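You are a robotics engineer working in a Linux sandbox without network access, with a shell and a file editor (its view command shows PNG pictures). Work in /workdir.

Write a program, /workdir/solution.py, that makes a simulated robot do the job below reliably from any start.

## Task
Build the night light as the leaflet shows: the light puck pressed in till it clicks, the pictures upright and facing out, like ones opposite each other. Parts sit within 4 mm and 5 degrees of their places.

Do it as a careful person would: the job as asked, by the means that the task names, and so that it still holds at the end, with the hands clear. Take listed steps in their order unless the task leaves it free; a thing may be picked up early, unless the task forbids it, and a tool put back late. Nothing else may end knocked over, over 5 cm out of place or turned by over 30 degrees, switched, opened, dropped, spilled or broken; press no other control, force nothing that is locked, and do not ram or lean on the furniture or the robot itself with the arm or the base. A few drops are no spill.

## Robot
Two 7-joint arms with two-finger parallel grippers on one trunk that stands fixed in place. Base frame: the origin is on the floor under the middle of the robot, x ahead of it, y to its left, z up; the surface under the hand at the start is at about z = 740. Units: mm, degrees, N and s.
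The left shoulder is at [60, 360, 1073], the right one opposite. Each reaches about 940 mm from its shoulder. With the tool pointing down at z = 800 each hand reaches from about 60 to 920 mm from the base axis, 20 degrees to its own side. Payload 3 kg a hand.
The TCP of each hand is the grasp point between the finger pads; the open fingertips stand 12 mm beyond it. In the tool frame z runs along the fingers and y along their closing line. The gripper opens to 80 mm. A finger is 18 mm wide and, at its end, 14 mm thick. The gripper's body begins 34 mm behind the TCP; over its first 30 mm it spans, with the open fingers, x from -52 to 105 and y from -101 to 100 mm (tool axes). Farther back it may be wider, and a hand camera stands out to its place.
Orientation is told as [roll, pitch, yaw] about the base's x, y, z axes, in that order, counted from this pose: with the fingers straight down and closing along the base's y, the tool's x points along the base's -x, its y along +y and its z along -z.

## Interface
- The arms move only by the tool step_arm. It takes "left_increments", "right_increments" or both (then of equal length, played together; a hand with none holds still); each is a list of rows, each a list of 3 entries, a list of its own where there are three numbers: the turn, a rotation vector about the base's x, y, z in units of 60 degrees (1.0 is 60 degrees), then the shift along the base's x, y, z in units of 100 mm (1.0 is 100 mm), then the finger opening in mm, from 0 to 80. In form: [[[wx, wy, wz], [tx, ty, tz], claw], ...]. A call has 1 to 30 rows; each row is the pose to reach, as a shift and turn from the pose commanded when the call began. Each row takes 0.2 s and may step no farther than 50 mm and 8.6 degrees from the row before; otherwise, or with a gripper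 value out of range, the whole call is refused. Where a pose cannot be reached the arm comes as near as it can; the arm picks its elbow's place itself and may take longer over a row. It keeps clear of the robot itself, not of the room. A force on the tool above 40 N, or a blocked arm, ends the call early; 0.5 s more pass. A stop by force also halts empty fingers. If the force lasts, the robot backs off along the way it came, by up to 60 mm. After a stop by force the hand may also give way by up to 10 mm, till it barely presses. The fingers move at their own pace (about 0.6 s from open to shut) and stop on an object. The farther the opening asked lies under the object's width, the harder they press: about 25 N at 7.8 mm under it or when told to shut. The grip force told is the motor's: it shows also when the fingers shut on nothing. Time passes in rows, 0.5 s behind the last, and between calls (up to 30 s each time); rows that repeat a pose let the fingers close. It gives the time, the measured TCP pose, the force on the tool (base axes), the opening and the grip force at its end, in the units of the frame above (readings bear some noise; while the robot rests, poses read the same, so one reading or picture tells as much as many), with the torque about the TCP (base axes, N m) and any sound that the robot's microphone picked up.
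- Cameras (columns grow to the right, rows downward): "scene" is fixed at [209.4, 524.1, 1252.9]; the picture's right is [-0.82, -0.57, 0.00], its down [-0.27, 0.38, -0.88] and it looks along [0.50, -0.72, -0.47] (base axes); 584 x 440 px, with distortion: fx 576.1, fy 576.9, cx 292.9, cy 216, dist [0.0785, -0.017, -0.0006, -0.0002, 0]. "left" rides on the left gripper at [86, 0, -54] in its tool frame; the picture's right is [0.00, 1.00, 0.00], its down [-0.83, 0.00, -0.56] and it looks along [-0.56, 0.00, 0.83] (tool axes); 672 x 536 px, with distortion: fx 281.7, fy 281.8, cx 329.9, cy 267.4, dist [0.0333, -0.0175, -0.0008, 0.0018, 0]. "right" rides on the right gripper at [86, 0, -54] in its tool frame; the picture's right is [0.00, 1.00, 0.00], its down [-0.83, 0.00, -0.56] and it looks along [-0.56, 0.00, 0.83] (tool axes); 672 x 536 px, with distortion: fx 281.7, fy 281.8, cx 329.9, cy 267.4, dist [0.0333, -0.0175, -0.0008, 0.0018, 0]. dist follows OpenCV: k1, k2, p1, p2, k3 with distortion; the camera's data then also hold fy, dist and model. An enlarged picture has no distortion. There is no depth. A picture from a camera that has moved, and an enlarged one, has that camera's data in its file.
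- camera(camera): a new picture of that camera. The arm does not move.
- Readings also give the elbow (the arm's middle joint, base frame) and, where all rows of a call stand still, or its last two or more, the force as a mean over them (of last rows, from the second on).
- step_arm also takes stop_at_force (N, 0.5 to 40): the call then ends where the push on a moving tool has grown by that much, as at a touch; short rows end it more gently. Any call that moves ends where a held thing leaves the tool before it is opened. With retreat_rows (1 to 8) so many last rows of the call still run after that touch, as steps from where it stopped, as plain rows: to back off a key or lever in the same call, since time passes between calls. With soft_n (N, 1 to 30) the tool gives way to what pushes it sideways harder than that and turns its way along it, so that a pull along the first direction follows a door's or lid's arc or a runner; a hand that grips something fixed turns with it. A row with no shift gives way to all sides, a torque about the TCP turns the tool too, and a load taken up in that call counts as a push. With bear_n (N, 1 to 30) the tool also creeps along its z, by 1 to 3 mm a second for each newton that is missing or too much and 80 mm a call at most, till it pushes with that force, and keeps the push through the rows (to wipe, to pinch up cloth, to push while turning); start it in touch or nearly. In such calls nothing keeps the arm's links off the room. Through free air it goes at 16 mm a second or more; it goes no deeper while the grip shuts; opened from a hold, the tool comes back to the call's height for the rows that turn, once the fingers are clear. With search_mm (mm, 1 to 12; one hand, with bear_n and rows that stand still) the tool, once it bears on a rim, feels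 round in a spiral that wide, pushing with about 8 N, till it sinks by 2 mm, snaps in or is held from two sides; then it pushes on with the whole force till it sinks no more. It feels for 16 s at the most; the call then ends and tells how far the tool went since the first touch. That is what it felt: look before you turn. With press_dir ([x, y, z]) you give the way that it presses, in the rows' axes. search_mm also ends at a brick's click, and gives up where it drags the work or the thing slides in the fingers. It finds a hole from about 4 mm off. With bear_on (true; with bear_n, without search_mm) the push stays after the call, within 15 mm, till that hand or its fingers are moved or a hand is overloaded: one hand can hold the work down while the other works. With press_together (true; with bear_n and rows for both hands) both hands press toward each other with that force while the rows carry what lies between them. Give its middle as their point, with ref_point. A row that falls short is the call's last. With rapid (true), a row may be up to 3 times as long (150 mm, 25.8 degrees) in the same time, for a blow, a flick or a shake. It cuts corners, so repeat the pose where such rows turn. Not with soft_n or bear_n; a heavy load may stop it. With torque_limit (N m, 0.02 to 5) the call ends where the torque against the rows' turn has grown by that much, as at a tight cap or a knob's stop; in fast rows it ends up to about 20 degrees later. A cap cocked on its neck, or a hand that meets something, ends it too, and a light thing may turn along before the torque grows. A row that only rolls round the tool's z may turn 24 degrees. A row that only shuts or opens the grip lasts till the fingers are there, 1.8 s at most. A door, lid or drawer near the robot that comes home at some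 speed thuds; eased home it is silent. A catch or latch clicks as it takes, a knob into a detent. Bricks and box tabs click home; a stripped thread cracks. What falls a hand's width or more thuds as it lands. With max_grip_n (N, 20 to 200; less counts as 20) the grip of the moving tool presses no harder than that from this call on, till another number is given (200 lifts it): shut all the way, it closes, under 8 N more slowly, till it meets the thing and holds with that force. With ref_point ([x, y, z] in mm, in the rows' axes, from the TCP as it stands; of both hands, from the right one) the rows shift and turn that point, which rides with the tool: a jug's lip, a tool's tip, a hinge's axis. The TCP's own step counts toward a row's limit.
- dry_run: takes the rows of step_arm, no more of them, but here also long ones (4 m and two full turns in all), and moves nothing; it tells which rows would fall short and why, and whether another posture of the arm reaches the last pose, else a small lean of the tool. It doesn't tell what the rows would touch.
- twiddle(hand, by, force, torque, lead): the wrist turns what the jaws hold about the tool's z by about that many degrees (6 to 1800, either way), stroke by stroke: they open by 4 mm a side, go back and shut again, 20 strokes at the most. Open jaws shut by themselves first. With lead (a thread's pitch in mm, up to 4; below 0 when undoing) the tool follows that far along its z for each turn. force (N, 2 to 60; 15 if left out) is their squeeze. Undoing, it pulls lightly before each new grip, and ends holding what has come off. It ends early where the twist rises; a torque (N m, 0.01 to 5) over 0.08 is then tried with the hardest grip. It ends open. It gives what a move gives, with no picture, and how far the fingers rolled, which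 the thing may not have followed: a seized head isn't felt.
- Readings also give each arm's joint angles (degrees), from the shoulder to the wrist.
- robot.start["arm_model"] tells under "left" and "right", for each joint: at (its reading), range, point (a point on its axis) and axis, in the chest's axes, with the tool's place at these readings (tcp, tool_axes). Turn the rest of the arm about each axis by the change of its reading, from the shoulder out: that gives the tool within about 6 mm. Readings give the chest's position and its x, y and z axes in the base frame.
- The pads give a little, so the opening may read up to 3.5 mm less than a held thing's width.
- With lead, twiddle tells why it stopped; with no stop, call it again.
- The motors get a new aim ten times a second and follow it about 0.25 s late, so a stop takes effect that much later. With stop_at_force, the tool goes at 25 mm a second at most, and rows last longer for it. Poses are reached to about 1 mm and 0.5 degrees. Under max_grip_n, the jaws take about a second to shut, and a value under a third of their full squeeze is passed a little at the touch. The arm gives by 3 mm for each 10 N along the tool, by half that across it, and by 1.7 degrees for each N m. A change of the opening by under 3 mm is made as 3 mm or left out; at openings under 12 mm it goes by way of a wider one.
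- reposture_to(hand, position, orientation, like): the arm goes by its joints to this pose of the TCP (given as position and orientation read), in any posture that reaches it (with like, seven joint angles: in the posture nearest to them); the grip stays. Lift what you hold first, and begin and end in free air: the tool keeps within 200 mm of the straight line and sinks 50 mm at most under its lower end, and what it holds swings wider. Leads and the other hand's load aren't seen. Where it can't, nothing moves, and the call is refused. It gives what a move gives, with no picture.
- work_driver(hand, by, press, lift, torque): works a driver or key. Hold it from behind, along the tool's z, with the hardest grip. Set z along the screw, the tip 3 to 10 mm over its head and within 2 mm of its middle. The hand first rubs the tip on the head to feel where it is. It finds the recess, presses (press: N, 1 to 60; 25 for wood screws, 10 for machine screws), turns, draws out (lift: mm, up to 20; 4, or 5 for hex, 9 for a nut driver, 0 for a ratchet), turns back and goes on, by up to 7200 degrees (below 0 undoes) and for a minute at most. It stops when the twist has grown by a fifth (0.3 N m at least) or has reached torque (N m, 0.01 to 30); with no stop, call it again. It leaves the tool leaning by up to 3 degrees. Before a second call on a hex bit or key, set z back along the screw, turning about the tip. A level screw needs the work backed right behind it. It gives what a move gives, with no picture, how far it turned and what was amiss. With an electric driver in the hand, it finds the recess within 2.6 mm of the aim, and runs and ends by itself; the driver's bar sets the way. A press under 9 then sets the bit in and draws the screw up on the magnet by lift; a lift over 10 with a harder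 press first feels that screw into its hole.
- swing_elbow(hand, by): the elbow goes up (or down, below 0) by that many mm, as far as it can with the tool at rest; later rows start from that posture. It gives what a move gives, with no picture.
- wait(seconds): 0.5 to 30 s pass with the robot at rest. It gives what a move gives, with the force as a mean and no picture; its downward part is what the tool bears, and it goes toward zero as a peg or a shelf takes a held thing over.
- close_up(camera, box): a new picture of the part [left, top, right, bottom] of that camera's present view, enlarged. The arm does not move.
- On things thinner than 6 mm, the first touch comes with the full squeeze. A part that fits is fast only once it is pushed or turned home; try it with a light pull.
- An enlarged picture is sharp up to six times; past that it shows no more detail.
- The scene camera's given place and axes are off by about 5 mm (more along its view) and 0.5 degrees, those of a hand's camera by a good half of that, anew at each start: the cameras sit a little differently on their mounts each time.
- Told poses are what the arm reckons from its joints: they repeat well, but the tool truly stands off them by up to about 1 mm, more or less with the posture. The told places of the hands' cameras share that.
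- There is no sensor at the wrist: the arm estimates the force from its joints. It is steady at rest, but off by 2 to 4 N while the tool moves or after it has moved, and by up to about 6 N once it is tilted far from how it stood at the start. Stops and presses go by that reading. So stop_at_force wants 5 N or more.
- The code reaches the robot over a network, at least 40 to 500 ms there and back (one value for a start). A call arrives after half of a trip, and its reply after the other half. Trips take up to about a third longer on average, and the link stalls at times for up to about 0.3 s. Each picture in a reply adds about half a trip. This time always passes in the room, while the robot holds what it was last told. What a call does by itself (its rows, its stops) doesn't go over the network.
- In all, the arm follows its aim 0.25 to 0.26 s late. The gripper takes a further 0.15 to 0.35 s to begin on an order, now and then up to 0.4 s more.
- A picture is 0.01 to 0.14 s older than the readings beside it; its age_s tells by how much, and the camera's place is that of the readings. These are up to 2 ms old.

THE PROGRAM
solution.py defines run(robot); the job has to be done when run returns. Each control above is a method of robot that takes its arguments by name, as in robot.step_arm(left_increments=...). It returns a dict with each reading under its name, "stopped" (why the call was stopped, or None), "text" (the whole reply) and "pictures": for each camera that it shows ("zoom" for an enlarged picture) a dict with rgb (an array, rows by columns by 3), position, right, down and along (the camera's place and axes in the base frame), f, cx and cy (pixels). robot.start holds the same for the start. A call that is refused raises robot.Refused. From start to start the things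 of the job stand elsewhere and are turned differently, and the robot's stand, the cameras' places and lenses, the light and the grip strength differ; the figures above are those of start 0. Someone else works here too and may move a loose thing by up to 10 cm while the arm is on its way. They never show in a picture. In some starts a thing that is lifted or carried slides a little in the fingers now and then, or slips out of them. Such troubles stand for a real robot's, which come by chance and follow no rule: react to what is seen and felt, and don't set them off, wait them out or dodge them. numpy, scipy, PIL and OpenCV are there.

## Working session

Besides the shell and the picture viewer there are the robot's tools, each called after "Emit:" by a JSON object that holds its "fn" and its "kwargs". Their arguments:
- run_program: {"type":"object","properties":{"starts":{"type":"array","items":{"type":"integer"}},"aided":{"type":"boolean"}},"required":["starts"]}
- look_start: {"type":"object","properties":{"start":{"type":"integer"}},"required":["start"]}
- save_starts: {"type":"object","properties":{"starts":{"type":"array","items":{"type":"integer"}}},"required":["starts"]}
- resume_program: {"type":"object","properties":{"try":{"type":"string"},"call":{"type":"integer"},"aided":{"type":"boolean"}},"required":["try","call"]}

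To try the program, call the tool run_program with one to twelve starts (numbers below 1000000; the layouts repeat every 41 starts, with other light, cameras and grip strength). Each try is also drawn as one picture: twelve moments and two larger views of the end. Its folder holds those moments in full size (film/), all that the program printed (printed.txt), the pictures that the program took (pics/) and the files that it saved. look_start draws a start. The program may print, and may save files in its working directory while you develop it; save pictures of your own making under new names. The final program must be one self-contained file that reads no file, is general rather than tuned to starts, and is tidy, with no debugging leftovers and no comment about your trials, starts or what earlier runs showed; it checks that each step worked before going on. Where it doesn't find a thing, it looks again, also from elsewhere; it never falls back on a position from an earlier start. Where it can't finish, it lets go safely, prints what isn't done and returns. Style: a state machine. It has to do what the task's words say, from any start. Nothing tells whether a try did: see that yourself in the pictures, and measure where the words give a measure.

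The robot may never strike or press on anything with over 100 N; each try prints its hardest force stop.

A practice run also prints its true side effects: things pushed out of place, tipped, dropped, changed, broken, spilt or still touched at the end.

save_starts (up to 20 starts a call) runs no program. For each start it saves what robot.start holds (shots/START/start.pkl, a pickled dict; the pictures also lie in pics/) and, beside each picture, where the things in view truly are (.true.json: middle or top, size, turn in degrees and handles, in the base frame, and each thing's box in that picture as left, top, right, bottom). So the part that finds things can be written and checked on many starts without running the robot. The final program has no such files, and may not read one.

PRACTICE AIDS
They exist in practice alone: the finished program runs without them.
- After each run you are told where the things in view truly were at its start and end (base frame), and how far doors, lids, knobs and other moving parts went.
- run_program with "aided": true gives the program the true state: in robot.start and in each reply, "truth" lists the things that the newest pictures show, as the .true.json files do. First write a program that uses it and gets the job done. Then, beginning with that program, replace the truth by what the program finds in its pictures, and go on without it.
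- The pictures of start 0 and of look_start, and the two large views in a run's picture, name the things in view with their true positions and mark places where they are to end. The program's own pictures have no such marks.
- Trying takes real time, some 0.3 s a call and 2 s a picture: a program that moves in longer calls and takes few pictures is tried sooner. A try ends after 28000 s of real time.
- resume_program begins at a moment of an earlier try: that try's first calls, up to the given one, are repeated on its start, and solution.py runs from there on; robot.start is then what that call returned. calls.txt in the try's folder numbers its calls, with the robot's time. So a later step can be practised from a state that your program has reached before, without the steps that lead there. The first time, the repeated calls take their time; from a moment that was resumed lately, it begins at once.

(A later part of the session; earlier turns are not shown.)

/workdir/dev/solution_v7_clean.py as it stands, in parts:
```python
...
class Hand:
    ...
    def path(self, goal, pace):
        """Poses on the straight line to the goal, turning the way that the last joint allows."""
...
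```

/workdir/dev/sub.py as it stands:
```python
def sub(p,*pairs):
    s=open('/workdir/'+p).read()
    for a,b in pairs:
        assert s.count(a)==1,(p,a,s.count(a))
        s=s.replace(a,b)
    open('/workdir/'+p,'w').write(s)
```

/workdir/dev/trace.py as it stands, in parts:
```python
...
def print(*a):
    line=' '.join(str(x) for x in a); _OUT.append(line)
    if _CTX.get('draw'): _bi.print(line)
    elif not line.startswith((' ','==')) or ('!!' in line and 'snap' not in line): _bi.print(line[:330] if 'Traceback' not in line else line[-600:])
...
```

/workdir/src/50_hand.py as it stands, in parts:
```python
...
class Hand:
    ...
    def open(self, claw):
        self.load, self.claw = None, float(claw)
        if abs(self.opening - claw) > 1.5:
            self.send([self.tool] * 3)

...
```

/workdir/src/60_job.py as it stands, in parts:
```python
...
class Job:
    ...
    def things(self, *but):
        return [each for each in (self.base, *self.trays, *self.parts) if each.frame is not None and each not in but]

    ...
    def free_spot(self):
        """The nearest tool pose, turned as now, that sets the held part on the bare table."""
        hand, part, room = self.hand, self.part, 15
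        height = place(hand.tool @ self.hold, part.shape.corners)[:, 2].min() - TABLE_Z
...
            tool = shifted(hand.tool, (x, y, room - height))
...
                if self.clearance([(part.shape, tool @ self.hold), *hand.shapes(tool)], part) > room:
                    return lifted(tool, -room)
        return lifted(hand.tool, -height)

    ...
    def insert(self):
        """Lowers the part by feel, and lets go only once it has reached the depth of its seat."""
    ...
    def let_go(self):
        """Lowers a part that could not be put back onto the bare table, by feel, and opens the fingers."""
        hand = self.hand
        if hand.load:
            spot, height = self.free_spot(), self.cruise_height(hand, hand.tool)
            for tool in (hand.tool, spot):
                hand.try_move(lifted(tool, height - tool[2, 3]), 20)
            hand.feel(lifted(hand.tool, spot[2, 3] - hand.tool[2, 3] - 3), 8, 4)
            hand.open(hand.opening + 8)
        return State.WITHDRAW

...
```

View /workdir/runs/061_start8209/film.png

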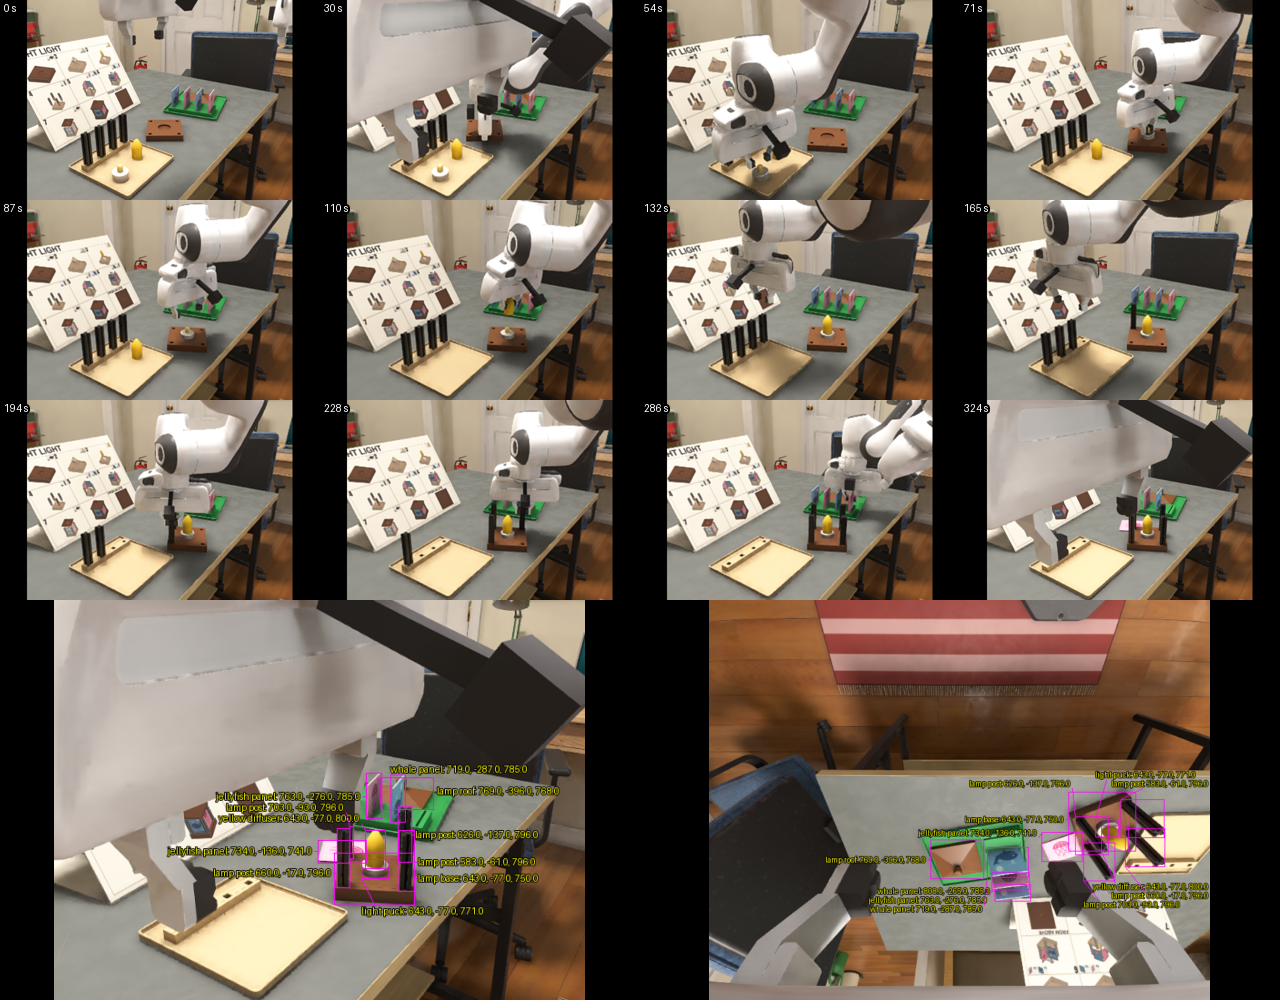

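```bash
cd /workdir; python3 - <<'EOF'
import sys; sys.path.insert(0,'dev')
from sub import sub
sub('src/60_job.py',
 ("that sets the held part on the bare table.","that sets the held part down clear of the other things."),
 ("Lowers a part that could not be put back onto the bare table, by feel, and opens the fingers.","Lowers a part that could not be put back onto a free spot, by feel, and opens the fingers."))
EOF
python3 build.py; cp -r src src_v10; cp solution.py dev/solution_v10_clean.py; diff dev/solution_v7_clean.py solution.py; awk 'length>120' solution.py; grep -nE "truth|open\(['\"]|pickle|forced|start [0-9]|TODO|debug" solution.py; python3 -m pyflakes solution.py 2>&1 | head; python3 -c "import solution"; rm -rf __pycache__; ls runs | grep -E "start82(1[2-9]|[2-4][0-9])"
```

```text
901a902
>     LET_GO = enum.auto()
941c942
<         after_trouble = {State.GIVE_UP: State.WITHDRAW, State.WITHDRAW: State.DONE}
---
>         after_trouble = {State.GIVE_UP: State.LET_GO, State.LET_GO: State.WITHDRAW, State.WITHDRAW: State.DONE}
1288a1290,1300
>     def free_spot(self):
>         """The nearest tool pose, turned as now, that sets the held part down clear of the other things."""
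>         hand, part, room = self.hand, self.part, 15
>         height = place(hand.tool @ self.hold, part.shape.corners)[:, 2].min() - TABLE_Z
>         for x, y in sorted(itertools.product(range(-240, 241, 30), repeat=2), key=np.linalg.norm):
>             tool = shifted(hand.tool, (x, y, room - height))
>             if tool[0, 3] > self.table_edge + 60 and abs(tool[1, 3]) < 350 and hand.works_at(tool):
>                 if self.clearance([(part.shape, tool @ self.hold), *hand.shapes(tool)], part) > room:
>                     return lifted(tool, -room)
>         return lifted(hand.tool, -height)
> 
1597c1609
<         """Sets down whatever is held."""
---
>         """Puts back whatever is held."""
1599a1612,1622
>         return State.WITHDRAW
> 
>     def let_go(self):
>         """Lowers a part that could not be put back onto a free spot, by feel, and opens the fingers."""
>         hand = self.hand
>         if hand.load:
>             spot, height = self.free_spot(), self.cruise_height(hand, hand.tool)
>             for tool in (hand.tool, spot):
>                 hand.try_move(lifted(tool, height - tool[2, 3]), 20)
>             hand.feel(lifted(hand.tool, spot[2, 3] - hand.tool[2, 3] - 3), 8, 4)
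>             hand.open(hand.opening + 8)
python3.13: No module named pyflakes
```

Emit:
{"fn": "run_program", "kwargs": {"starts": [8212,8213,8214,8215,8216,8217,8218,8219,8220,8221,8222,8223]}}

```text
start 8212: the program ran to its end; ended at 479 s after 390 calls; force stops 0; side effects: none; picture: runs/062_start8212/film.png
truly, at the start (base frame, mm): lamp base middle [680.0, -168.0, 750.0], turned 160.0 degrees; yellow diffuser middle [628.0, 40.0, 772.0], turned -19.0 degrees; lamp post middle [671.0, 146.0, 794.0], turned -83.0 degrees; lamp post middle [676.0, 103.0, 794.0], turned -83.0 degrees; lamp post middle [681.0, 59.0, 794.0], turned -83.0 degrees; lamp post middle [687.0, 15.0, 794.0], turned -83.0 degrees; whale panel middle [703.0, -330.0, 785.0], turned -89.0 degrees; jellyfish panel middle [657.0, -331.0, 785.0], turned -89.0 degrees; jellyfish panel middle [565.0, -332.0, 785.0], turned -89.0 degrees; whale panel middle [611.0, -331.0, 785.0], turned -89.0 degrees; lamp roof middle [636.0, -449.0, 768.0], turned -89.0 degrees; light puck middle [579.0, 109.0, 761.0], turned -83.0 degrees; green lamp tray middle [635.0, -397.0, 751.0], turned -89.0 degrees; beige lamp tray middle [624.0, 74.0, 749.0], turned -83.0 degrees
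truly, at the end (base frame, mm): lamp base middle [598.0, -125.0, 750.0], turned 162.0 degrees; yellow diffuser middle [599.0, -125.0, 800.0], turned 142.0 degrees; lamp post middle [570.0, -69.0, 796.0], turned -109.0 degrees; lamp post middle [543.0, -152.0, 796.0], turned -18.0 degrees; lamp post middle [654.0, -97.0, 796.0], turned -18.0 degrees; lamp post middle [626.0, -180.0, 796.0], turned -18.0 degrees; whale panel middle [613.0, -83.0, 801.0], turned 162.0 degrees; jellyfish panel middle [556.0, -111.0, 801.0], turned -108.0 degrees; jellyfish panel middle [640.0, -139.0, 801.0], turned 72.0 degrees; whale panel middle [585.0, -166.0, 801.0], turned -19.0 degrees; lamp roof middle [599.0, -125.0, 862.0], turned -108.0 degrees; light puck middle [598.0, -125.0, 771.0], turned -88.0 degrees; green lamp tray middle [633.0, -397.0, 751.0], turned -90.0 degrees
The night light is built.

start 8213: the program ran to its end; ended at 484 s after 375 calls; force stops 0; side effects: none; picture: runs/062_start8213/film.png
truly, at the start (base frame, mm): lamp base middle [724.0, -115.0, 750.0], turned 171.0 degrees; yellow diffuser middle [573.0, 98.0, 772.0], turned 16.0 degrees; lamp post middle [686.0, 196.0, 794.0], turned -90.0 degrees; lamp post middle [686.0, 152.0, 794.0], turned -90.0 degrees; lamp post middle [686.0, 108.0, 794.0], turned -90.0 degrees; lamp post middle [686.0, 64.0, 794.0], turned -90.0 degrees; whale panel middle [707.0, -306.0, 785.0], turned -106.0 degrees; jellyfish panel middle [663.0, -293.0, 785.0], turned -106.0 degrees; jellyfish panel middle [574.0, -267.0, 785.0], turned -106.0 degrees; whale panel middle [619.0, -280.0, 785.0], turned -106.0 degrees; lamp roof middle [608.0, -400.0, 768.0], turned -106.0 degrees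; light puck middle [641.0, 120.0, 761.0], turned -174.0 degrees; beige lamp tray middle [631.0, 130.0, 749.0], turned -90.0 degrees
truly, at the end (base frame, mm): lamp base middle [644.0, -69.0, 750.0], turned -165.0 degrees; yellow diffuser middle [644.0, -69.0, 800.0], turned 16.0 degrees; lamp post middle [590.0, -38.0, 796.0], turned -74.0 degrees; lamp post middle [614.0, -123.0, 796.0], turned 16.0 degrees; lamp post middle [675.0, -15.0, 796.0], turned 14.0 degrees; lamp post middle [698.0, -99.0, 796.0], turned 15.0 degrees; whale panel middle [633.0, -26.0, 801.0], turned -165.0 degrees; jellyfish panel middle [602.0, -80.0, 801.0], turned -74.0 degrees; jellyfish panel middle [687.0, -57.0, 801.0], turned 105.0 degrees; whale panel middle [656.0, -111.0, 801.0], turned 15.0 degrees; lamp roof middle [644.0, -69.0, 862.0], turned -165.0 degrees; light puck middle [644.0, -69.0, 771.0], turned -174.0 degrees; green lamp tray middle [622.0, -349.0, 751.0], turned -106.0 degrees
The night light is built.

start 8214: the program ran to its end; ended at 491 s after 360 calls; force stops 0; side effects: none; picture: runs/062_start8214/film.png
truly, at the start (base frame, mm): lamp base middle [646.0, -35.0, 750.0], turned 127.0 degrees; yellow diffuser middle [589.0, 177.0, 772.0], turned 172.0 degrees; lamp post middle [680.0, 246.0, 794.0], turned -96.0 degrees; lamp post middle [675.0, 202.0, 794.0], turned -96.0 degrees; lamp post middle [671.0, 158.0, 794.0], turned -96.0 degrees; lamp post middle [666.0, 114.0, 794.0], turned -96.0 degrees; whale panel middle [711.0, -222.0, 785.0], turned -88.0 degrees; jellyfish panel middle [665.0, -224.0, 785.0], turned -88.0 degrees; jellyfish panel middle [573.0, -227.0, 785.0], turned -88.0 degrees; whale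 panel middle [619.0, -226.0, 785.0], turned -88.0 degrees; lamp roof middle [647.0, -343.0, 768.0], turned -88.0 degrees; light puck middle [582.0, 229.0, 761.0], turned -96.0 degrees; beige lamp tray middle [618.0, 186.0, 749.0], turned -96.0 degrees; green lamp tray middle [645.0, -291.0, 751.0], turned -88.0 degrees; night light leaflet middle [959.0, -54.0, 873.0], turned -81.0 degrees
truly, at the end (base frame, mm): lamp base middle [646.0, -36.0, 750.0], turned 127.0 degrees; yellow diffuser middle [646.0, -37.0, 800.0], turned 164.0 degrees; lamp post middle [584.0, -27.0, 796.0], turned -144.0 degrees; lamp post middle [637.0, -98.0, 796.0], turned -53.0 degrees; lamp post middle [655.0, 25.0, 796.0], turned -53.0 degrees; lamp post middle [707.0, -45.0, 796.0], turned -54.0 degrees; whale panel middle [620.0, -1.0, 801.0], turned -143.0 degrees; jellyfish panel middle [611.0, -63.0, 801.0], turned -53.0 degrees; jellyfish panel middle [682.0, -10.0, 801.0], turned 127.0 degrees; whale panel middle [672.0, -71.0, 801.0], turned 37.0 degrees; lamp roof middle [646.0, -36.0, 862.0], turned -143.0 degrees; light puck middle [646.0, -36.0, 771.0], turned -84.0 degrees; green lamp tray middle [644.0, -291.0, 751.0], turned -88.0 degrees; beige lamp tray middle [618.0, 185.0, 749.0], turned -96.0 degrees
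The night light is built.

start 8215: the program ran to its end; ended at 550 s after 381 calls; force stops 0; side effects: none; picture: runs/062_start8215/film.png
truly, at the start (base frame, mm): lamp base middle [726.0, -31.0, 750.0], turned 142.0 degrees; yellow diffuser middle [612.0, 159.0, 772.0], turned -143.0 degrees; lamp post middle [686.0, 246.0, 794.0], turned -90.0 degrees; lamp post middle [686.0, 202.0, 794.0], turned -90.0 degrees; lamp post middle [686.0, 158.0, 794.0], turned -90.0 degrees; lamp post middle [686.0, 114.0, 794.0], turned -90.0 degrees; whale panel middle [702.0, -231.0, 785.0], turned -107.0 degrees; jellyfish panel middle [658.0, -217.0, 785.0], turned -107.0 degrees; jellyfish panel middle [570.0, -190.0, 785.0], turned -107.0 degrees; whale panel middle [614.0, -204.0, 785.0], turned -107.0 degrees; lamp roof middle [602.0, -323.0, 768.0], turned -107.0 degrees; light puck middle [591.0, 220.0, 761.0], turned -90.0 degrees; beige lamp tray middle [631.0, 180.0, 749.0], turned -90.0 degrees; green lamp tray middle [617.0, -273.0, 751.0], turned -107.0 degrees
truly, at the end (base frame, mm): lamp base middle [672.0, -32.0, 750.0], turned 126.0 degrees; yellow diffuser middle [672.0, -33.0, 800.0], turned -167.0 degrees; lamp post middle [682.0, 29.0, 796.0], turned -144.0 degrees; lamp post middle [610.0, -21.0, 796.0], turned -55.0 degrees; lamp post middle [734.0, -42.0, 796.0], turned -54.0 degrees; lamp post middle [662.0, -93.0, 796.0], turned -54.0 degrees; whale panel middle [709.0, -7.0, 801.0], turned 126.0 degrees; jellyfish panel middle [647.0, 4.0, 801.0], turned -144.0 degrees; jellyfish panel middle [697.0, -67.0, 801.0], turned 35.0 degrees; whale panel middle [636.0, -58.0, 801.0], turned -54.0 degrees; lamp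 roof middle [672.0, -32.0, 863.0], turned -145.0 degrees; light puck middle [672.0, -32.0, 771.0], turned -102.0 degrees; green lamp tray middle [616.0, -273.0, 751.0], turned -107.0 degrees; beige lamp tray middle [630.0, 181.0, 749.0], turned -90.0 degrees
The night light is built.

start 8216: the program ran to its end; ended at 451 s after 361 calls; force stops 0; side effects: none; picture: runs/062_start8216/film.png
truly, at the start (base frame, mm): lamp base middle [683.0, -32.0, 750.0], turned -146.0 degrees; yellow diffuser middle [614.0, 158.0, 772.0], turned -109.0 degrees; lamp post middle [736.0, 246.0, 794.0], turned -90.0 degrees; lamp post middle [736.0, 202.0, 794.0], turned -90.0 degrees; lamp post middle [736.0, 158.0, 794.0], turned -90.0 degrees; lamp post middle [736.0, 114.0, 794.0], turned -90.0 degrees; whale panel middle [759.0, -253.0, 785.0], turned -93.0 degrees; jellyfish panel middle [713.0, -251.0, 785.0], turned -93.0 degrees; jellyfish panel middle [621.0, -247.0, 785.0], turned -93.0 degrees; whale panel middle [667.0, -249.0, 785.0], turned -93.0 degrees; lamp roof middle [685.0, -368.0, 768.0], turned -93.0 degrees; light puck middle [693.0, 109.0, 761.0], turned 171.0 degrees; beige lamp tray middle [681.0, 180.0, 749.0], turned -90.0 degrees; green lamp tray middle [687.0, -316.0, 751.0], turned -93.0 degrees; night light leaflet middle [977.0, -2.0, 873.0], turned -95.0 degrees
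truly, at the end (base frame, mm): lamp base middle [686.0, -36.0, 750.0], turned -146.0 degrees; yellow diffuser middle [687.0, -36.0, 800.0], turned -119.0 degrees; lamp post middle [625.0, -24.0, 796.0], turned -146.0 degrees; lamp post middle [675.0, -97.0, 796.0], turned -55.0 degrees; lamp post middle [698.0, 25.0, 796.0], turned -56.0 degrees; lamp post middle [748.0, -47.0, 796.0], turned -56.0 degrees; whale panel middle [661.0, 0.0, 801.0], turned -146.0 degrees; jellyfish panel middle [649.0, -61.0, 801.0], turned -56.0 degrees; jellyfish panel middle [724.0, -11.0, 801.0], turned 124.0 degrees; whale panel middle [711.0, -72.0, 801.0], turned 34.0 degrees; lamp roof middle [686.0, -35.0, 863.0], turned -146.0 degrees; light puck middle [686.0, -36.0, 771.0], turned -34.0 degrees; green lamp tray middle [687.0, -316.0, 751.0], turned -92.0 degrees
The night light is built.

start 8217: the program ran to its end; ended at 435 s after 363 calls; force stops 0; side effects: none; picture: runs/062_start8217/film.png
truly, at the start (base frame, mm): lamp base middle [628.0, 8.0, 750.0], turned -135.0 degrees; yellow diffuser middle [574.0, 209.0, 772.0], turned 10.0 degrees; lamp post middle [686.0, 296.0, 794.0], turned -90.0 degrees; lamp post middle [686.0, 252.0, 794.0], turned -90.0 degrees; lamp post middle [686.0, 208.0, 794.0], turned -90.0 degrees; lamp post middle [686.0, 164.0, 794.0], turned -90.0 degrees; whale panel middle [704.0, -163.0, 785.0], turned -78.0 degrees; jellyfish panel middle [659.0, -172.0, 785.0], turned -78.0 degrees; jellyfish panel middle [569.0, -191.0, 785.0], turned -78.0 degrees; whale panel middle [614.0, -182.0, 785.0], turned -78.0 degrees; lamp roof middle [661.0, -293.0, 768.0], turned -78.0 degrees; light puck middle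 [591.0, 270.0, 761.0], turned -90.0 degrees; green lamp tray middle [650.0, -242.0, 751.0], turned -78.0 degrees; beige lamp tray middle [631.0, 230.0, 749.0], turned -90.0 degrees
truly, at the end (base frame, mm): lamp base middle [628.0, 8.0, 750.0], turned -135.0 degrees; yellow diffuser middle [628.0, 8.0, 800.0], turned 10.0 degrees; lamp post middle [566.0, 8.0, 796.0], turned -135.0 degrees; lamp post middle [629.0, -54.0, 796.0], turned -46.0 degrees; lamp post middle [628.0, 70.0, 796.0], turned -45.0 degrees; lamp post middle [690.0, 8.0, 796.0], turned -45.0 degrees; whale panel middle [598.0, 39.0, 801.0], turned -134.0 degrees; jellyfish panel middle [598.0, -23.0, 801.0], turned -45.0 degrees; jellyfish panel middle [659.0, 39.0, 801.0], turned 135.0 degrees; whale panel middle [660.0, -22.0, 801.0], turned 45.0 degrees; lamp roof middle [629.0, 8.0, 862.0], turned -135.0 degrees; light puck middle [628.0, 8.0, 771.0], turned -92.0 degrees; beige lamp tray middle [631.0, 230.0, 749.0], turned -90.0 degrees; green lamp tray middle [648.0, -242.0, 751.0], turned -78.0 degrees
The night light is built.

start 8218: the program ran to its end; ended at 498 s after 373 calls; force stops 0; side effects: none; picture: runs/062_start8218/film.png
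truly, at the start (base frame, mm): lamp base middle [702.0, -125.0, 750.0], turned -88.0 degrees; yellow diffuser middle [582.0, 27.0, 772.0], turned -7.0 degrees; lamp post middle [676.0, 145.0, 794.0], turned -103.0 degrees; lamp post middle [666.0, 102.0, 794.0], turned -103.0 degrees; lamp post middle [656.0, 60.0, 794.0], turned -103.0 degrees; lamp post middle [646.0, 17.0, 794.0], turned -103.0 degrees; whale panel middle [713.0, -322.0, 785.0], turned -78.0 degrees; jellyfish panel middle [668.0, -331.0, 785.0], turned -78.0 degrees; jellyfish panel middle [578.0, -350.0, 785.0], turned -78.0 degrees; whale panel middle [623.0, -341.0, 785.0], turned -78.0 degrees; lamp roof middle [669.0, -452.0, 768.0], turned -78.0 degrees; light puck middle [568.0, 122.0, 761.0], turned 6.0 degrees; green lamp tray middle [659.0, -401.0, 751.0], turned -78.0 degrees; beige lamp tray middle [608.0, 94.0, 749.0], turned -103.0 degrees
truly, at the end (base frame, mm): lamp base middle [621.0, -96.0, 750.0], turned -91.0 degrees; yellow diffuser middle [621.0, -96.0, 800.0], turned -69.0 degrees; lamp post middle [578.0, -51.0, 796.0], turned -91.0 degrees; lamp post middle [576.0, -139.0, 796.0], turned -1.0 degrees; lamp post middle [666.0, -53.0, 796.0], turned -1.0 degrees; lamp post middle [664.0, -141.0, 796.0], turned -1.0 degrees; whale panel middle [623.0, -51.0, 801.0], turned 178.0 degrees; jellyfish panel middle [577.0, -95.0, 801.0], turned -91.0 degrees; whale panel middle [621.0, -140.0, 801.0], turned -1.0 degrees; lamp roof middle [621.0, -96.0, 863.0], turned -91.0 degrees; light puck middle [621.0, -96.0, 771.0], turned 4.0 degrees; green lamp tray middle [658.0, -401.0, 751.0], turned -78.0 degrees
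The night light is built.

start 8219: the program ran to its end; ended at 534 s after 387 calls; force stops 0; side effects: none; picture: runs/062_start8219/film.png
truly, at the start (base frame, mm): lamp base middle [706.0, -153.0, 750.0], turned -85.0 degrees; yellow diffuser middle [596.0, 26.0, 772.0], turned -83.0 degrees; lamp post middle [676.0, 143.0, 794.0], turned -83.0 degrees; lamp post middle [682.0, 99.0, 794.0], turned -83.0 degrees; lamp post middle [688.0, 56.0, 794.0], turned -83.0 degrees; lamp post middle [693.0, 12.0, 794.0], turned -83.0 degrees; whale panel middle [704.0, -343.0, 785.0], turned -96.0 degrees; jellyfish panel middle [658.0, -338.0, 785.0], turned -96.0 degrees; jellyfish panel middle [566.0, -328.0, 785.0], turned -96.0 degrees; whale panel middle [612.0, -333.0, 785.0], turned -96.0 degrees; lamp roof middle [623.0, -453.0, 768.0], turned -96.0 degrees; light puck middle [585.0, 105.0, 761.0], turned -83.0 degrees; green lamp tray middle [628.0, -401.0, 751.0], turned -96.0 degrees
truly, at the end (base frame, mm): lamp base middle [607.0, -115.0, 750.0], turned -87.0 degrees; yellow diffuser middle [607.0, -116.0, 800.0], turned -95.0 degrees; lamp post middle [561.0, -74.0, 796.0], turned -87.0 degrees; lamp post middle [566.0, -162.0, 796.0], turned 3.0 degrees; lamp post middle [649.0, -69.0, 796.0], turned 5.0 degrees; lamp post middle [654.0, -157.0, 796.0], turned 3.0 degrees; whale panel middle [605.0, -72.0, 801.0], turned -177.0 degrees; jellyfish panel middle [564.0, -119.0, 801.0], turned -87.0 degrees; whale panel middle [610.0, -159.0, 801.0], turned 3.0 degrees; lamp roof middle [607.0, -115.0, 862.0], turned -87.0 degrees; light puck middle [607.0, -115.0, 771.0], turned 72.0 degrees; green lamp tray middle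 [627.0, -401.0, 751.0], turned -96.0 degrees
LOCATE: the puck is not where it was
The night light is built.

start 8220: the program ran to its end; ended at 483 s after 379 calls; force stops 0; side effects: none; picture: runs/062_start8220/film.png
truly, at the start (base frame, mm): lamp base middle [704.0, 2.0, 750.0], turned -168.0 degrees; yellow diffuser middle [718.0, 154.0, 772.0], turned -33.0 degrees; lamp post middle [786.0, 296.0, 794.0], turned -90.0 degrees; lamp post middle [786.0, 252.0, 794.0], turned -90.0 degrees; lamp post middle [786.0, 208.0, 794.0], turned -90.0 degrees; lamp post middle [786.0, 164.0, 794.0], turned -90.0 degrees; whale panel middle [810.0, -180.0, 785.0], turned -94.0 degrees; jellyfish panel middle [764.0, -177.0, 785.0], turned -94.0 degrees; jellyfish panel middle [672.0, -171.0, 785.0], turned -94.0 degrees; whale panel middle [718.0, -174.0, 785.0], turned -94.0 degrees; lamp roof middle [733.0, -293.0, 768.0], turned -94.0 degrees; light puck middle [691.0, 270.0, 761.0], turned -90.0 degrees; green lamp tray middle [737.0, -241.0, 751.0], turned -94.0 degrees; beige lamp tray middle [731.0, 230.0, 749.0], turned -90.0 degrees
truly, at the end (base frame, mm): lamp base middle [684.0, -3.0, 750.0], turned -163.0 degrees; yellow diffuser middle [684.0, -3.0, 800.0], turned -106.0 degrees; lamp post middle [630.0, 26.0, 796.0], turned -74.0 degrees; lamp post middle [655.0, -58.0, 796.0], turned 17.0 degrees; lamp post middle [714.0, 52.0, 796.0], turned 17.0 degrees; lamp post middle [739.0, -33.0, 796.0], turned 16.0 degrees; whale panel middle [672.0, 39.0, 801.0], turned -163.0 degrees; jellyfish panel middle [642.0, -16.0, 801.0], turned -73.0 degrees; jellyfish panel middle [727.0, 10.0, 801.0], turned 107.0 degrees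; whale panel middle [697.0, -45.0, 801.0], turned 17.0 degrees; lamp roof middle [684.0, -3.0, 862.0], turned -163.0 degrees; light puck middle [684.0, -3.0, 771.0], turned -89.0 degrees
The night light is built.

start 8221: the program ran to its end; ended at 454 s after 377 calls; force stops 0; side effects: none; picture: runs/062_start8221/film.png
truly, at the start (base frame, mm): lamp base middle [708.0, 46.0, 750.0], turned -107.0 degrees; yellow diffuser middle [621.0, 208.0, 772.0], turned -164.0 degrees; lamp post middle [736.0, 346.0, 794.0], turned -90.0 degrees; lamp post middle [736.0, 302.0, 794.0], turned -90.0 degrees; lamp post middle [736.0, 258.0, 794.0], turned -90.0 degrees; lamp post middle [736.0, 214.0, 794.0], turned -90.0 degrees; whale panel middle [755.0, -130.0, 785.0], turned -87.0 degrees; jellyfish panel middle [709.0, -132.0, 785.0], turned -87.0 degrees; jellyfish panel middle [617.0, -137.0, 785.0], turned -87.0 degrees; whale panel middle [663.0, -135.0, 785.0], turned -87.0 degrees; lamp roof middle [692.0, -251.0, 768.0], turned -87.0 degrees; light puck middle [615.0, 277.0, 761.0], turned -104.0 degrees; green lamp tray middle [689.0, -200.0, 751.0], turned -87.0 degrees; beige lamp tray middle [681.0, 280.0, 749.0], turned -90.0 degrees
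truly, at the end (base frame, mm): lamp base middle [688.0, 36.0, 750.0], turned -137.0 degrees; yellow diffuser middle [688.0, 36.0, 800.0], turned -166.0 degrees; lamp post middle [690.0, 98.0, 796.0], turned -137.0 degrees; lamp post middle [626.0, 38.0, 796.0], turned -47.0 degrees; lamp post middle [751.0, 34.0, 796.0], turned -47.0 degrees; lamp post middle [686.0, -26.0, 796.0], turned -47.0 degrees; whale panel middle [721.0, 66.0, 801.0], turned 133.0 degrees; jellyfish panel middle [659.0, 69.0, 801.0], turned -137.0 degrees; jellyfish panel middle [719.0, 4.0, 801.0], turned 44.0 degrees; whale panel middle [657.0, 5.0, 801.0], turned -47.0 degrees; lamp roof middle [689.0, 36.0, 863.0], turned -137.0 degrees; light puck middle [688.0, 36.0, 771.0], turned -106.0 degrees; beige lamp tray middle [681.0, 280.0, 749.0], turned -90.0 degrees
The night light is built.

start 8222: the program ran to its end; ended at 601 s after 375 calls; force stops 0; side effects: none; picture: runs/062_start8222/film.png
truly, at the start (base frame, mm): lamp base middle [840.0, -89.0, 750.0], turned -127.0 degrees; yellow diffuser middle [704.0, 77.0, 772.0], turned 96.0 degrees; lamp post middle [788.0, 189.0, 794.0], turned -94.0 degrees; lamp post middle [785.0, 145.0, 794.0], turned -94.0 degrees; lamp post middle [781.0, 101.0, 794.0], turned -94.0 degrees; lamp post middle [778.0, 57.0, 794.0], turned -94.0 degrees; whale panel middle [802.0, -258.0, 785.0], turned -95.0 degrees; jellyfish panel middle [756.0, -254.0, 785.0], turned -95.0 degrees; jellyfish panel middle [665.0, -245.0, 785.0], turned -95.0 degrees; whale panel middle [710.0, -249.0, 785.0], turned -95.0 degrees; lamp roof middle [722.0, -369.0, 768.0], turned -95.0 degrees; light puck middle [691.0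, 170.0, 761.0], turned -94.0 degrees; green lamp tray middle [727.0, -317.0, 751.0], turned -95.0 degrees; beige lamp tray middle [728.0, 127.0, 749.0], turned -94.0 degrees
truly, at the end (base frame, mm): lamp base middle [665.0, -73.0, 750.0], turned -127.0 degrees; yellow diffuser middle [664.0, -73.0, 800.0], turned 89.0 degrees; lamp post middle [656.0, -11.0, 796.0], turned -127.0 degrees; lamp post middle [603.0, -81.0, 796.0], turned -37.0 degrees; lamp post middle [726.0, -64.0, 796.0], turned -38.0 degrees; lamp post middle [673.0, -134.0, 796.0], turned -37.0 degrees; whale panel middle [691.0, -38.0, 801.0], turned 143.0 degrees; jellyfish panel middle [630.0, -45.0, 801.0], turned -126.0 degrees; jellyfish panel middle [700.0, -99.0, 801.0], turned 53.0 degrees; whale panel middle [638.0, -107.0, 801.0], turned -37.0 degrees; lamp roof middle [665.0, -73.0, 863.0], turned -127.0 degrees; light puck middle [665.0, -73.0, 771.0], turned -103.0 degrees
The night light is built.

start 8223: the program ran to its end; ended at 525 s after 386 calls; force stops 0; side effects: none; picture: runs/062_start8223/film.png
truly, at the start (base frame, mm): lamp base middle [689.0, -2.0, 750.0], turned -176.0 degrees; yellow diffuser middle [647.0, 201.0, 772.0], turned 9.0 degrees; lamp post middle [686.0, 246.0, 794.0], turned -90.0 degrees; lamp post middle [686.0, 202.0, 794.0], turned -90.0 degrees; lamp post middle [686.0, 158.0, 794.0], turned -90.0 degrees; lamp post middle [686.0, 114.0, 794.0], turned -90.0 degrees; whale panel middle [720.0, -241.0, 785.0], turned -101.0 degrees; jellyfish panel middle [675.0, -233.0, 785.0], turned -101.0 degrees; jellyfish panel middle [585.0, -215.0, 785.0], turned -101.0 degrees; whale panel middle [630.0, -224.0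, 785.0], turned -101.0 degrees; lamp roof middle [630.0, -344.0, 768.0], turned -101.0 degrees; light puck middle [591.0, 220.0, 761.0], turned -90.0 degrees; green lamp tray middle [640.0, -293.0, 751.0], turned -101.0 degrees; beige lamp tray middle [631.0, 180.0, 749.0], turned -90.0 degrees; night light leaflet middle [936.0, -27.0, 873.0], turned -82.0 degrees
truly, at the end (base frame, mm): lamp base middle [679.0, -12.0, 750.0], turned -159.0 degrees; yellow diffuser middle [680.0, -13.0, 800.0], turned 165.0 degrees; lamp post middle [623.0, 13.0, 796.0], turned -69.0 degrees; lamp post middle [654.0, -69.0, 796.0], turned 21.0 degrees; lamp post middle [705.0, 44.0, 796.0], turned 21.0 degrees; lamp post middle [736.0, -38.0, 796.0], turned 20.0 degrees; whale panel middle [664.0, 29.0, 801.0], turned -159.0 degrees; jellyfish panel middle [638.0, -28.0, 801.0], turned -69.0 degrees; jellyfish panel middle [721.0, 3.0, 801.0], turned 111.0 degrees; whale panel middle [696.0, -53.0, 801.0], turned 21.0 degrees; lamp roof middle [680.0, -12.0, 862.0], turned -159.0 degrees; light puck middle [679.0, -12.0, 771.0], turned -99.0 degrees; green lamp tray middle [639.0, -293.0, 751.0], turned -101.0 degrees; beige lamp tray middle [631.0, 179.0, 749.0], turned -90.0 degrees
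The night light is built.
```

```bash
cd /workdir; ls runs/062_start8218 runs/062_start8218/film; ls runs/062_start8218/pics | tail -8; cat > /tmp/ends.py <<'EOF'
import numpy as np
E={8212:((598,-125,162),(599,-125,800),[(570,-69,-109),(543,-152,-18),(654,-97,-18),(626,-180,-18)],[('w',613,-83,162),('j',556,-111,-108),('j',640,-139,72),('w',585,-166,-19)],(599,-125,862,-108),(598,-125,771)),
8213:((644,-69,-165),(644,-69,800),[(590,-38,-74),(614,-123,16),(675,-15,14),(698,-99,15)],[('w',633,-26,-165),('j',602,-80,-74),('j',687,-57,105),('w',656,-111,15)],(644,-69,862,-165),(644,-69,771)),
8214:((646,-36,127),(646,-37,800),[(584,-27,-144),(637,-98,-53),(655,25,-53),(707,-45,-54)],[('w',620,-1,-143),('j',611,-63,-53),('j',682,-10,127),('w',672,-71,37)],(646,-36,862,-143),(646,-36,771)),
8215:((672,-32,126),(672,-33,800),[(682,29,-144),(610,-21,-55),(734,-42,-54),(662,-93,-54)],[('w',709,-7,126),('j',647,4,-144),('j',697,-67,35),('w',636,-58,-54)],(672,-32,863,-145),(672,-32,771)),
8216:((686,-36,-146),(687,-36,800),[(625,-24,-146),(675,-97,-55),(698,25,-56),(748,-47,-56)],[('w',661,0,-146),('j',649,-61,-56),('j',724,-11,124),('w',711,-72,34)],(686,-35,863,-146),(686,-36,771)),
8217:((628,8,-135),(628,8,800),[(566,8,-135),(629,-54,-46),(628,70,-45),(690,8,-45)],[('w',598,39,-134),('j',598,-23,-45),('j',659,39,135),('w',660,-22,45)],(629,8,862,-135),(628,8,771)),
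8218:((621,-96,-91),(621,-96,800),[(578,-51,-91),(576,-139,-1),(666,-53,-1),(664,-141,-1)],[('w',623,-51,178),('j',577,-95,-91),('w',621,-140,-1)],(621,-96,863,-91),(621,-96,771)),
8219:((607,-115,-87),(607,-116,800),[(561,-74,-87),(566,-162,3),(649,-69,5),(654,-157,3)],[('w',605,-72,-177),('j',564,-119,-87),('w',610,-159,3)],(607,-115,862,-87),(607,-115,771)),
8220:((684,-3,-163),(684,-3,800),[(630,26,-74),(655,-58,17),(714,52,17),(739,-33,16)],[('w',672,39,-163),('j',642,-16,-73),('j',727,10,107),('w',697,-45,17)],(684,-3,862,-163),(684,-3,771)),
8221:((688,36,-137),(688,36,800),[(690,98,-137),(626,38,-47),(751,34,-47),(686,-26,-47)],[('w',721,66,133),('j',659,69,-137),('j',719,4,44),('w',657,5,-47)],(689,36,863,-137),(688,36,771)),
8222:((665,-73,-127),(664,-73,800),[(656,-11,-127),(603,-81,-37),(726,-64,-38),(673,-134,-37)],[('w',691,-38,143),('j',630,-45,-126),('j',700,-99,53),('w',638,-107,-37)],(665,-73,863,-127),(665,-73,771)),
8223:((679,-12,-159),(680,-13,800),[(623,13,-69),(654,-69,21),(705,44,21),(736,-38,20)],[('w',664,29,-159),('j',638,-28,-69),('j',721,3,111),('w',696,-53,21)],(680,-12,862,-159),(679,-12,771))}
w=lambda a,p:(a+p/2)%p-p/2
for s,(b,d,posts,pan,roof,puck) in E.items():
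    c,n=np.cos(np.radians(b[2])),np.sin(np.radians(b[2])); loc=lambda x,y:np.array([[c,n],[-n,c]])@(np.array([x,y])-b[:2])
    e=[np.linalg.norm(loc(*d[:2])),np.linalg.norm(loc(*puck[:2])),np.linalg.norm(loc(*roof[:2]))];a=[abs(w(roof[3]-b[2],90))]
    for x,y,t in posts: e.append(np.linalg.norm(abs(loc(x,y))-44));a.append(abs(w(t-b[2],90)))
    face=[]
    for k,x,y,t in pan:
        l=np.sort(abs(loc(x,y)));e.append(np.linalg.norm(l-[0,44]));a.append(abs(w(t-b[2],90)))
        face.append(round(w(t-np.degrees(np.arctan2(y-b[1],x-b[0])),360)/90)*90)
    opp=[np.linalg.norm(sum(loc(x,y) for k,x,y,t in pan if k==kk))<4 for kk in 'wj' if sum(p[0]==kk for p in pan)==2]
    print(s,'worst mm %.1f deg %.0f'%(max(e),max(a)),'facing',face,'opposite',opp)
EOF
python3 /tmp/ends.py
```

```text
runs/062_start8218:
calls.txt
film
film.png
pics
printed.txt
solution.py

runs/062_start8218/film:
00_0s.png
01_29s.png
02_54s.png
03_77s.png
04_100s.png
05_128s.png
06_174s.png
07_216s.png
08_269s.png
09_332s.png
10_412s.png
11_498s.png
404_zoom.json
404_zoom.png
413_zoom.json
413_zoom.png
414_zoom.json
414_zoom.png
415_zoom.json
415_zoom.png
8212 worst mm 1.4 deg 1 facing [90, 90, 90, 90] opposite [np.True_, np.True_]
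8213 worst mm 1.1 deg 1 facing [90, 90, 90, 90] opposite [np.True_, np.True_]
8214 worst mm 1.0 deg 1 facing [90, 90, 90, 90] opposite [np.True_, np.True_]
8215 worst mm 1.6 deg 1 facing [90, 90, 90, 90] opposite [np.True_, np.True_]
8216 worst mm 1.6 deg 1 facing [90, 90, 90, 90] opposite [np.True_, np.True_]
8217 worst mm 1.4 deg 1 facing [90, 90, 90, 90] opposite [np.True_, np.True_]
8218 worst mm 1.6 deg 1 facing [90, 90, 90] opposite [np.True_]
8219 worst mm 1.9 deg 2 facing [90, 90, 90] opposite [np.True_]
8220 worst mm 1.0 deg 1 facing [90, 90, 90, 90] opposite [np.True_, np.True_]
8221 worst mm 1.5 deg 1 facing [90, 90, 90, 90] opposite [np.True_, np.True_]
8222 worst mm 1.5 deg 1 facing [90, 90, 90, 90] opposite [np.True_, np.True_]
8223 worst mm 1.4 deg 1 facing [90, 90, 90, 90] opposite [np.True_, np.True_]
```

View /workdir/runs/062_start8218/film.png

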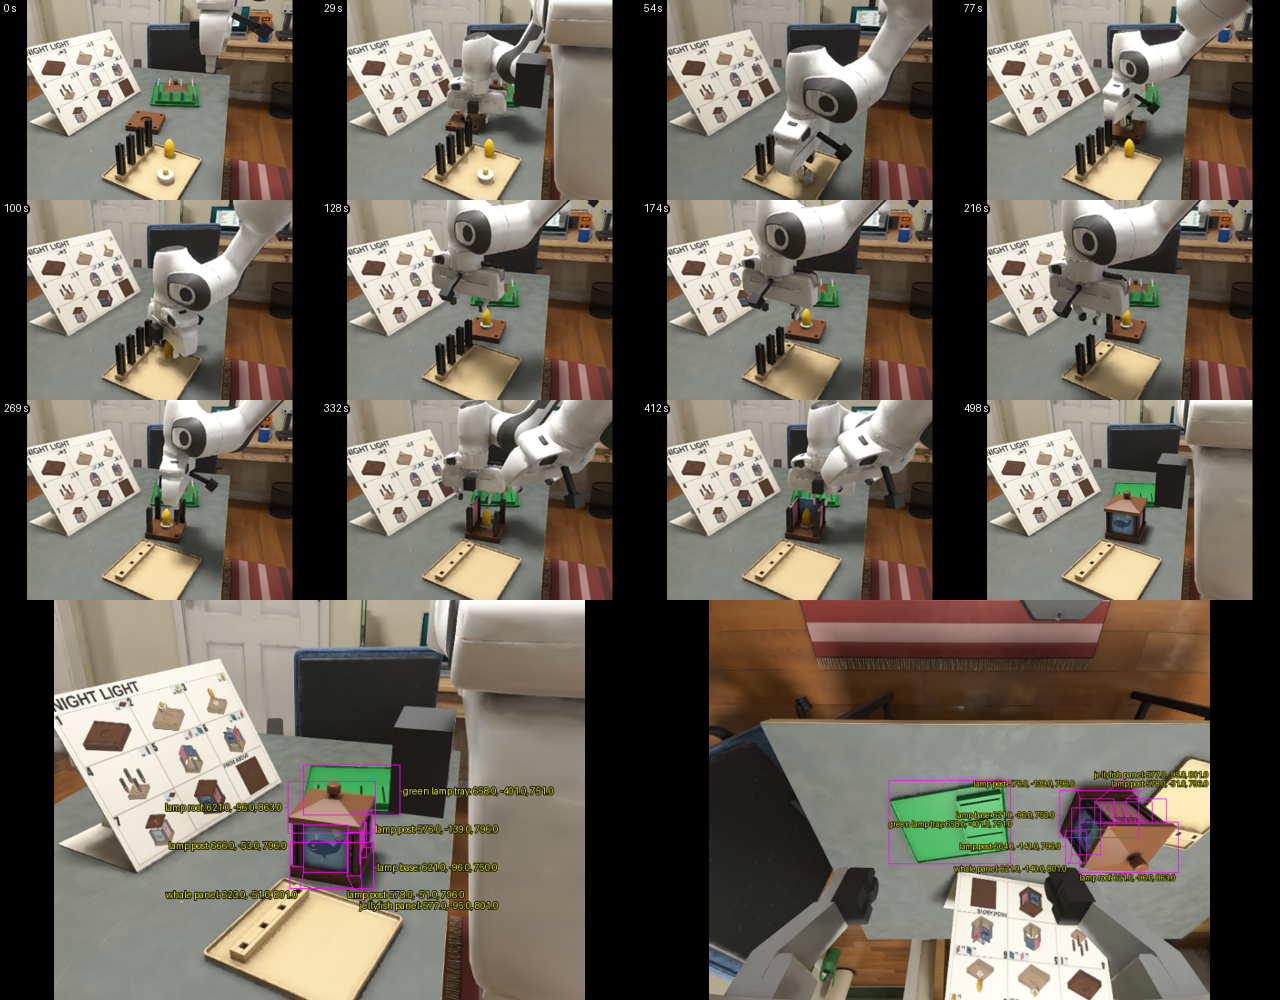

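View /workdir/runs/062_start8219/film.png

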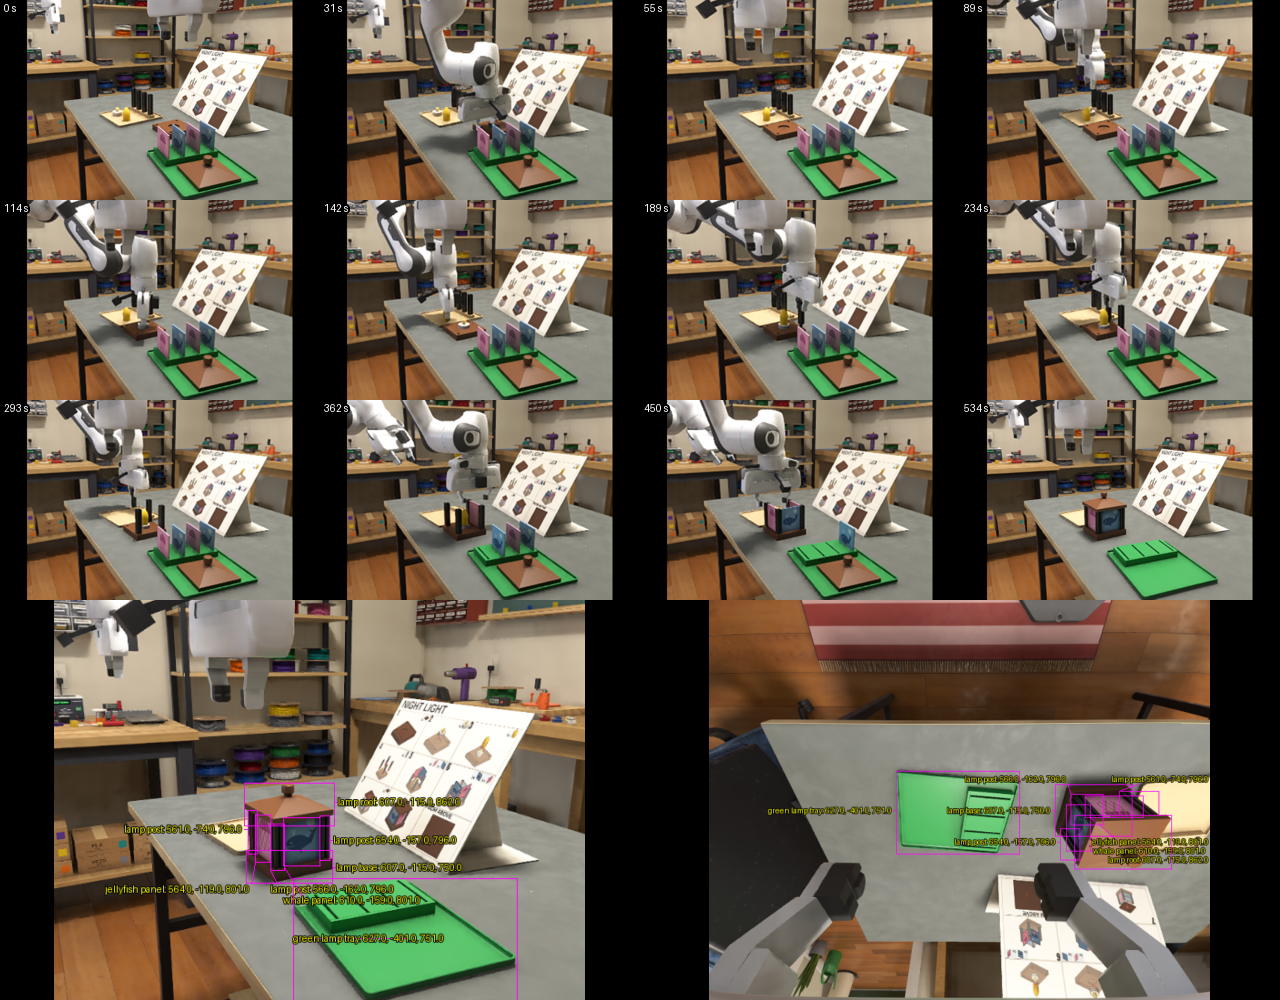

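```bash
cd /workdir; cat mont.py; for s in 8218 8219; do ls runs/062_start$s/pics/*.png | tail -62 | xargs -n1 basename | tr '\n' ' '; echo; done; python3 - <<'EOF'
import glob
from PIL import Image, ImageDraw
for s in (8218,8219):
    fs=sorted(glob.glob(f'/workdir/runs/062_start{s}/pics/*.png'))[-48:]
    W,H=200,160
    im=Image.new('RGB',(W*8,H*6))
    for i,f in enumerate(fs):
        t=Image.open(f).convert('RGB').resize((W,H)); ImageDraw.Draw(t).text((2,2),f.split('/')[-1][:3],fill=(255,255,0)); im.paste(t,(i%8*W,i//8*H))
    im.save(f'/workdir/pics/far_panel_{s}.png')
EOF
```

```text
import sys
from PIL import Image, ImageDraw
def mont(files,out,cols=3,scale=1.0):
    ims=[Image.open(f).convert('RGB') for f in files]
    ims=[im.resize((int(im.width*scale),int(im.height*scale)),Image.LANCZOS) for im in ims]
    w=max(i.width for i in ims);h=max(i.height for i in ims)
    rows=(len(ims)+cols-1)//cols
    W=Image.new('RGB',(w*cols,h*rows))
    d=ImageDraw.Draw(W)
    for i,im in enumerate(ims):
        W.paste(im,(w*(i%cols),h*(i//cols)))
        d.text((w*(i%cols)+2,h*(i//cols)+2),files[i].split('/')[-1],fill=(255,255,0))
    W.save(out)
if __name__=='__main__':
    mont(sys.argv[4:],sys.argv[1],int(sys.argv[2]),float(sys.argv[3]))
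185_zoom.png 187_zoom.png 195_zoom.png 204_zoom.png 205_zoom.png 207_zoom.png 208_zoom.png 218_zoom.png 219_zoom.png 221_zoom.png 227_zoom.png 236_zoom.png 237_zoom.png 239_zoom.png 240_zoom.png 250_zoom.png 251_zoom.png 254_zoom.png 259_zoom.png 269_zoom.png 270_zoom.png 275_zoom.png 276_zoom.png 286_zoom.png 287_zoom.png 288_zoom.png 290_zoom.png 295_zoom.png 304_zoom.png 305_zoom.png 307_zoom.png 308_zoom.png 318_zoom.png 319_zoom.png 320_zoom.png 322_zoom.png 327_zoom.png 336_zoom.png 337_zoom.png 339_zoom.png 340_zoom.png 350_zoom.png 351_zoom.png 352_zoom.png 354_zoom.png 359_zoom.png 369_zoom.png 370_zoom.png 372_zoom.png 373_zoom.png 383_zoom.png 384_zoom.png 385_zoom.png 388_zoom.png 392_zoom.png 400_zoom.png 401_zoom.png 403_zoom.png 404_zoom.png 413_zoom.png 414_zoom.png 415_zoom.png 
199_zoom.png 202_zoom.png 206_zoom.png 215_zoom.png 216_zoom.png 218_zoom.png 219_zoom.png 229_zoom.png 230_zoom.png 232_zoom.png 237_zoom.png 246_zoom.png 247_zoom.png 250_zoom.png 251_zoom.png 261_zoom.png 262_zoom.png 265_zoom.png 271_zoom.png 281_zoom.png 282_zoom.png 284_zoom.png 285_zoom.png 295_zoom.png 296_zoom.png 297_zoom.png 299_zoom.png 304_zoom.png 314_zoom.png 315_zoom.png 319_zoom.png 320_zoom.png 330_zoom.png 331_zoom.png 332_zoom.png 334_zoom.png 339_zoom.png 348_zoom.png 349_zoom.png 351_zoom.png 352_zoom.png 362_zoom.png 363_zoom.png 364_zoom.png 366_zoom.png 372_zoom.png 382_zoom.png 383_zoom.png 385_zoom.png 386_zoom.png 395_zoom.png 396_zoom.png 397_zoom.png 400_zoom.png 405_zoom.png 414_zoom.png 415_zoom.png 417_zoom.png 418_zoom.png 427_zoom.png 428_zoom.png 429_zoom.png 
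```

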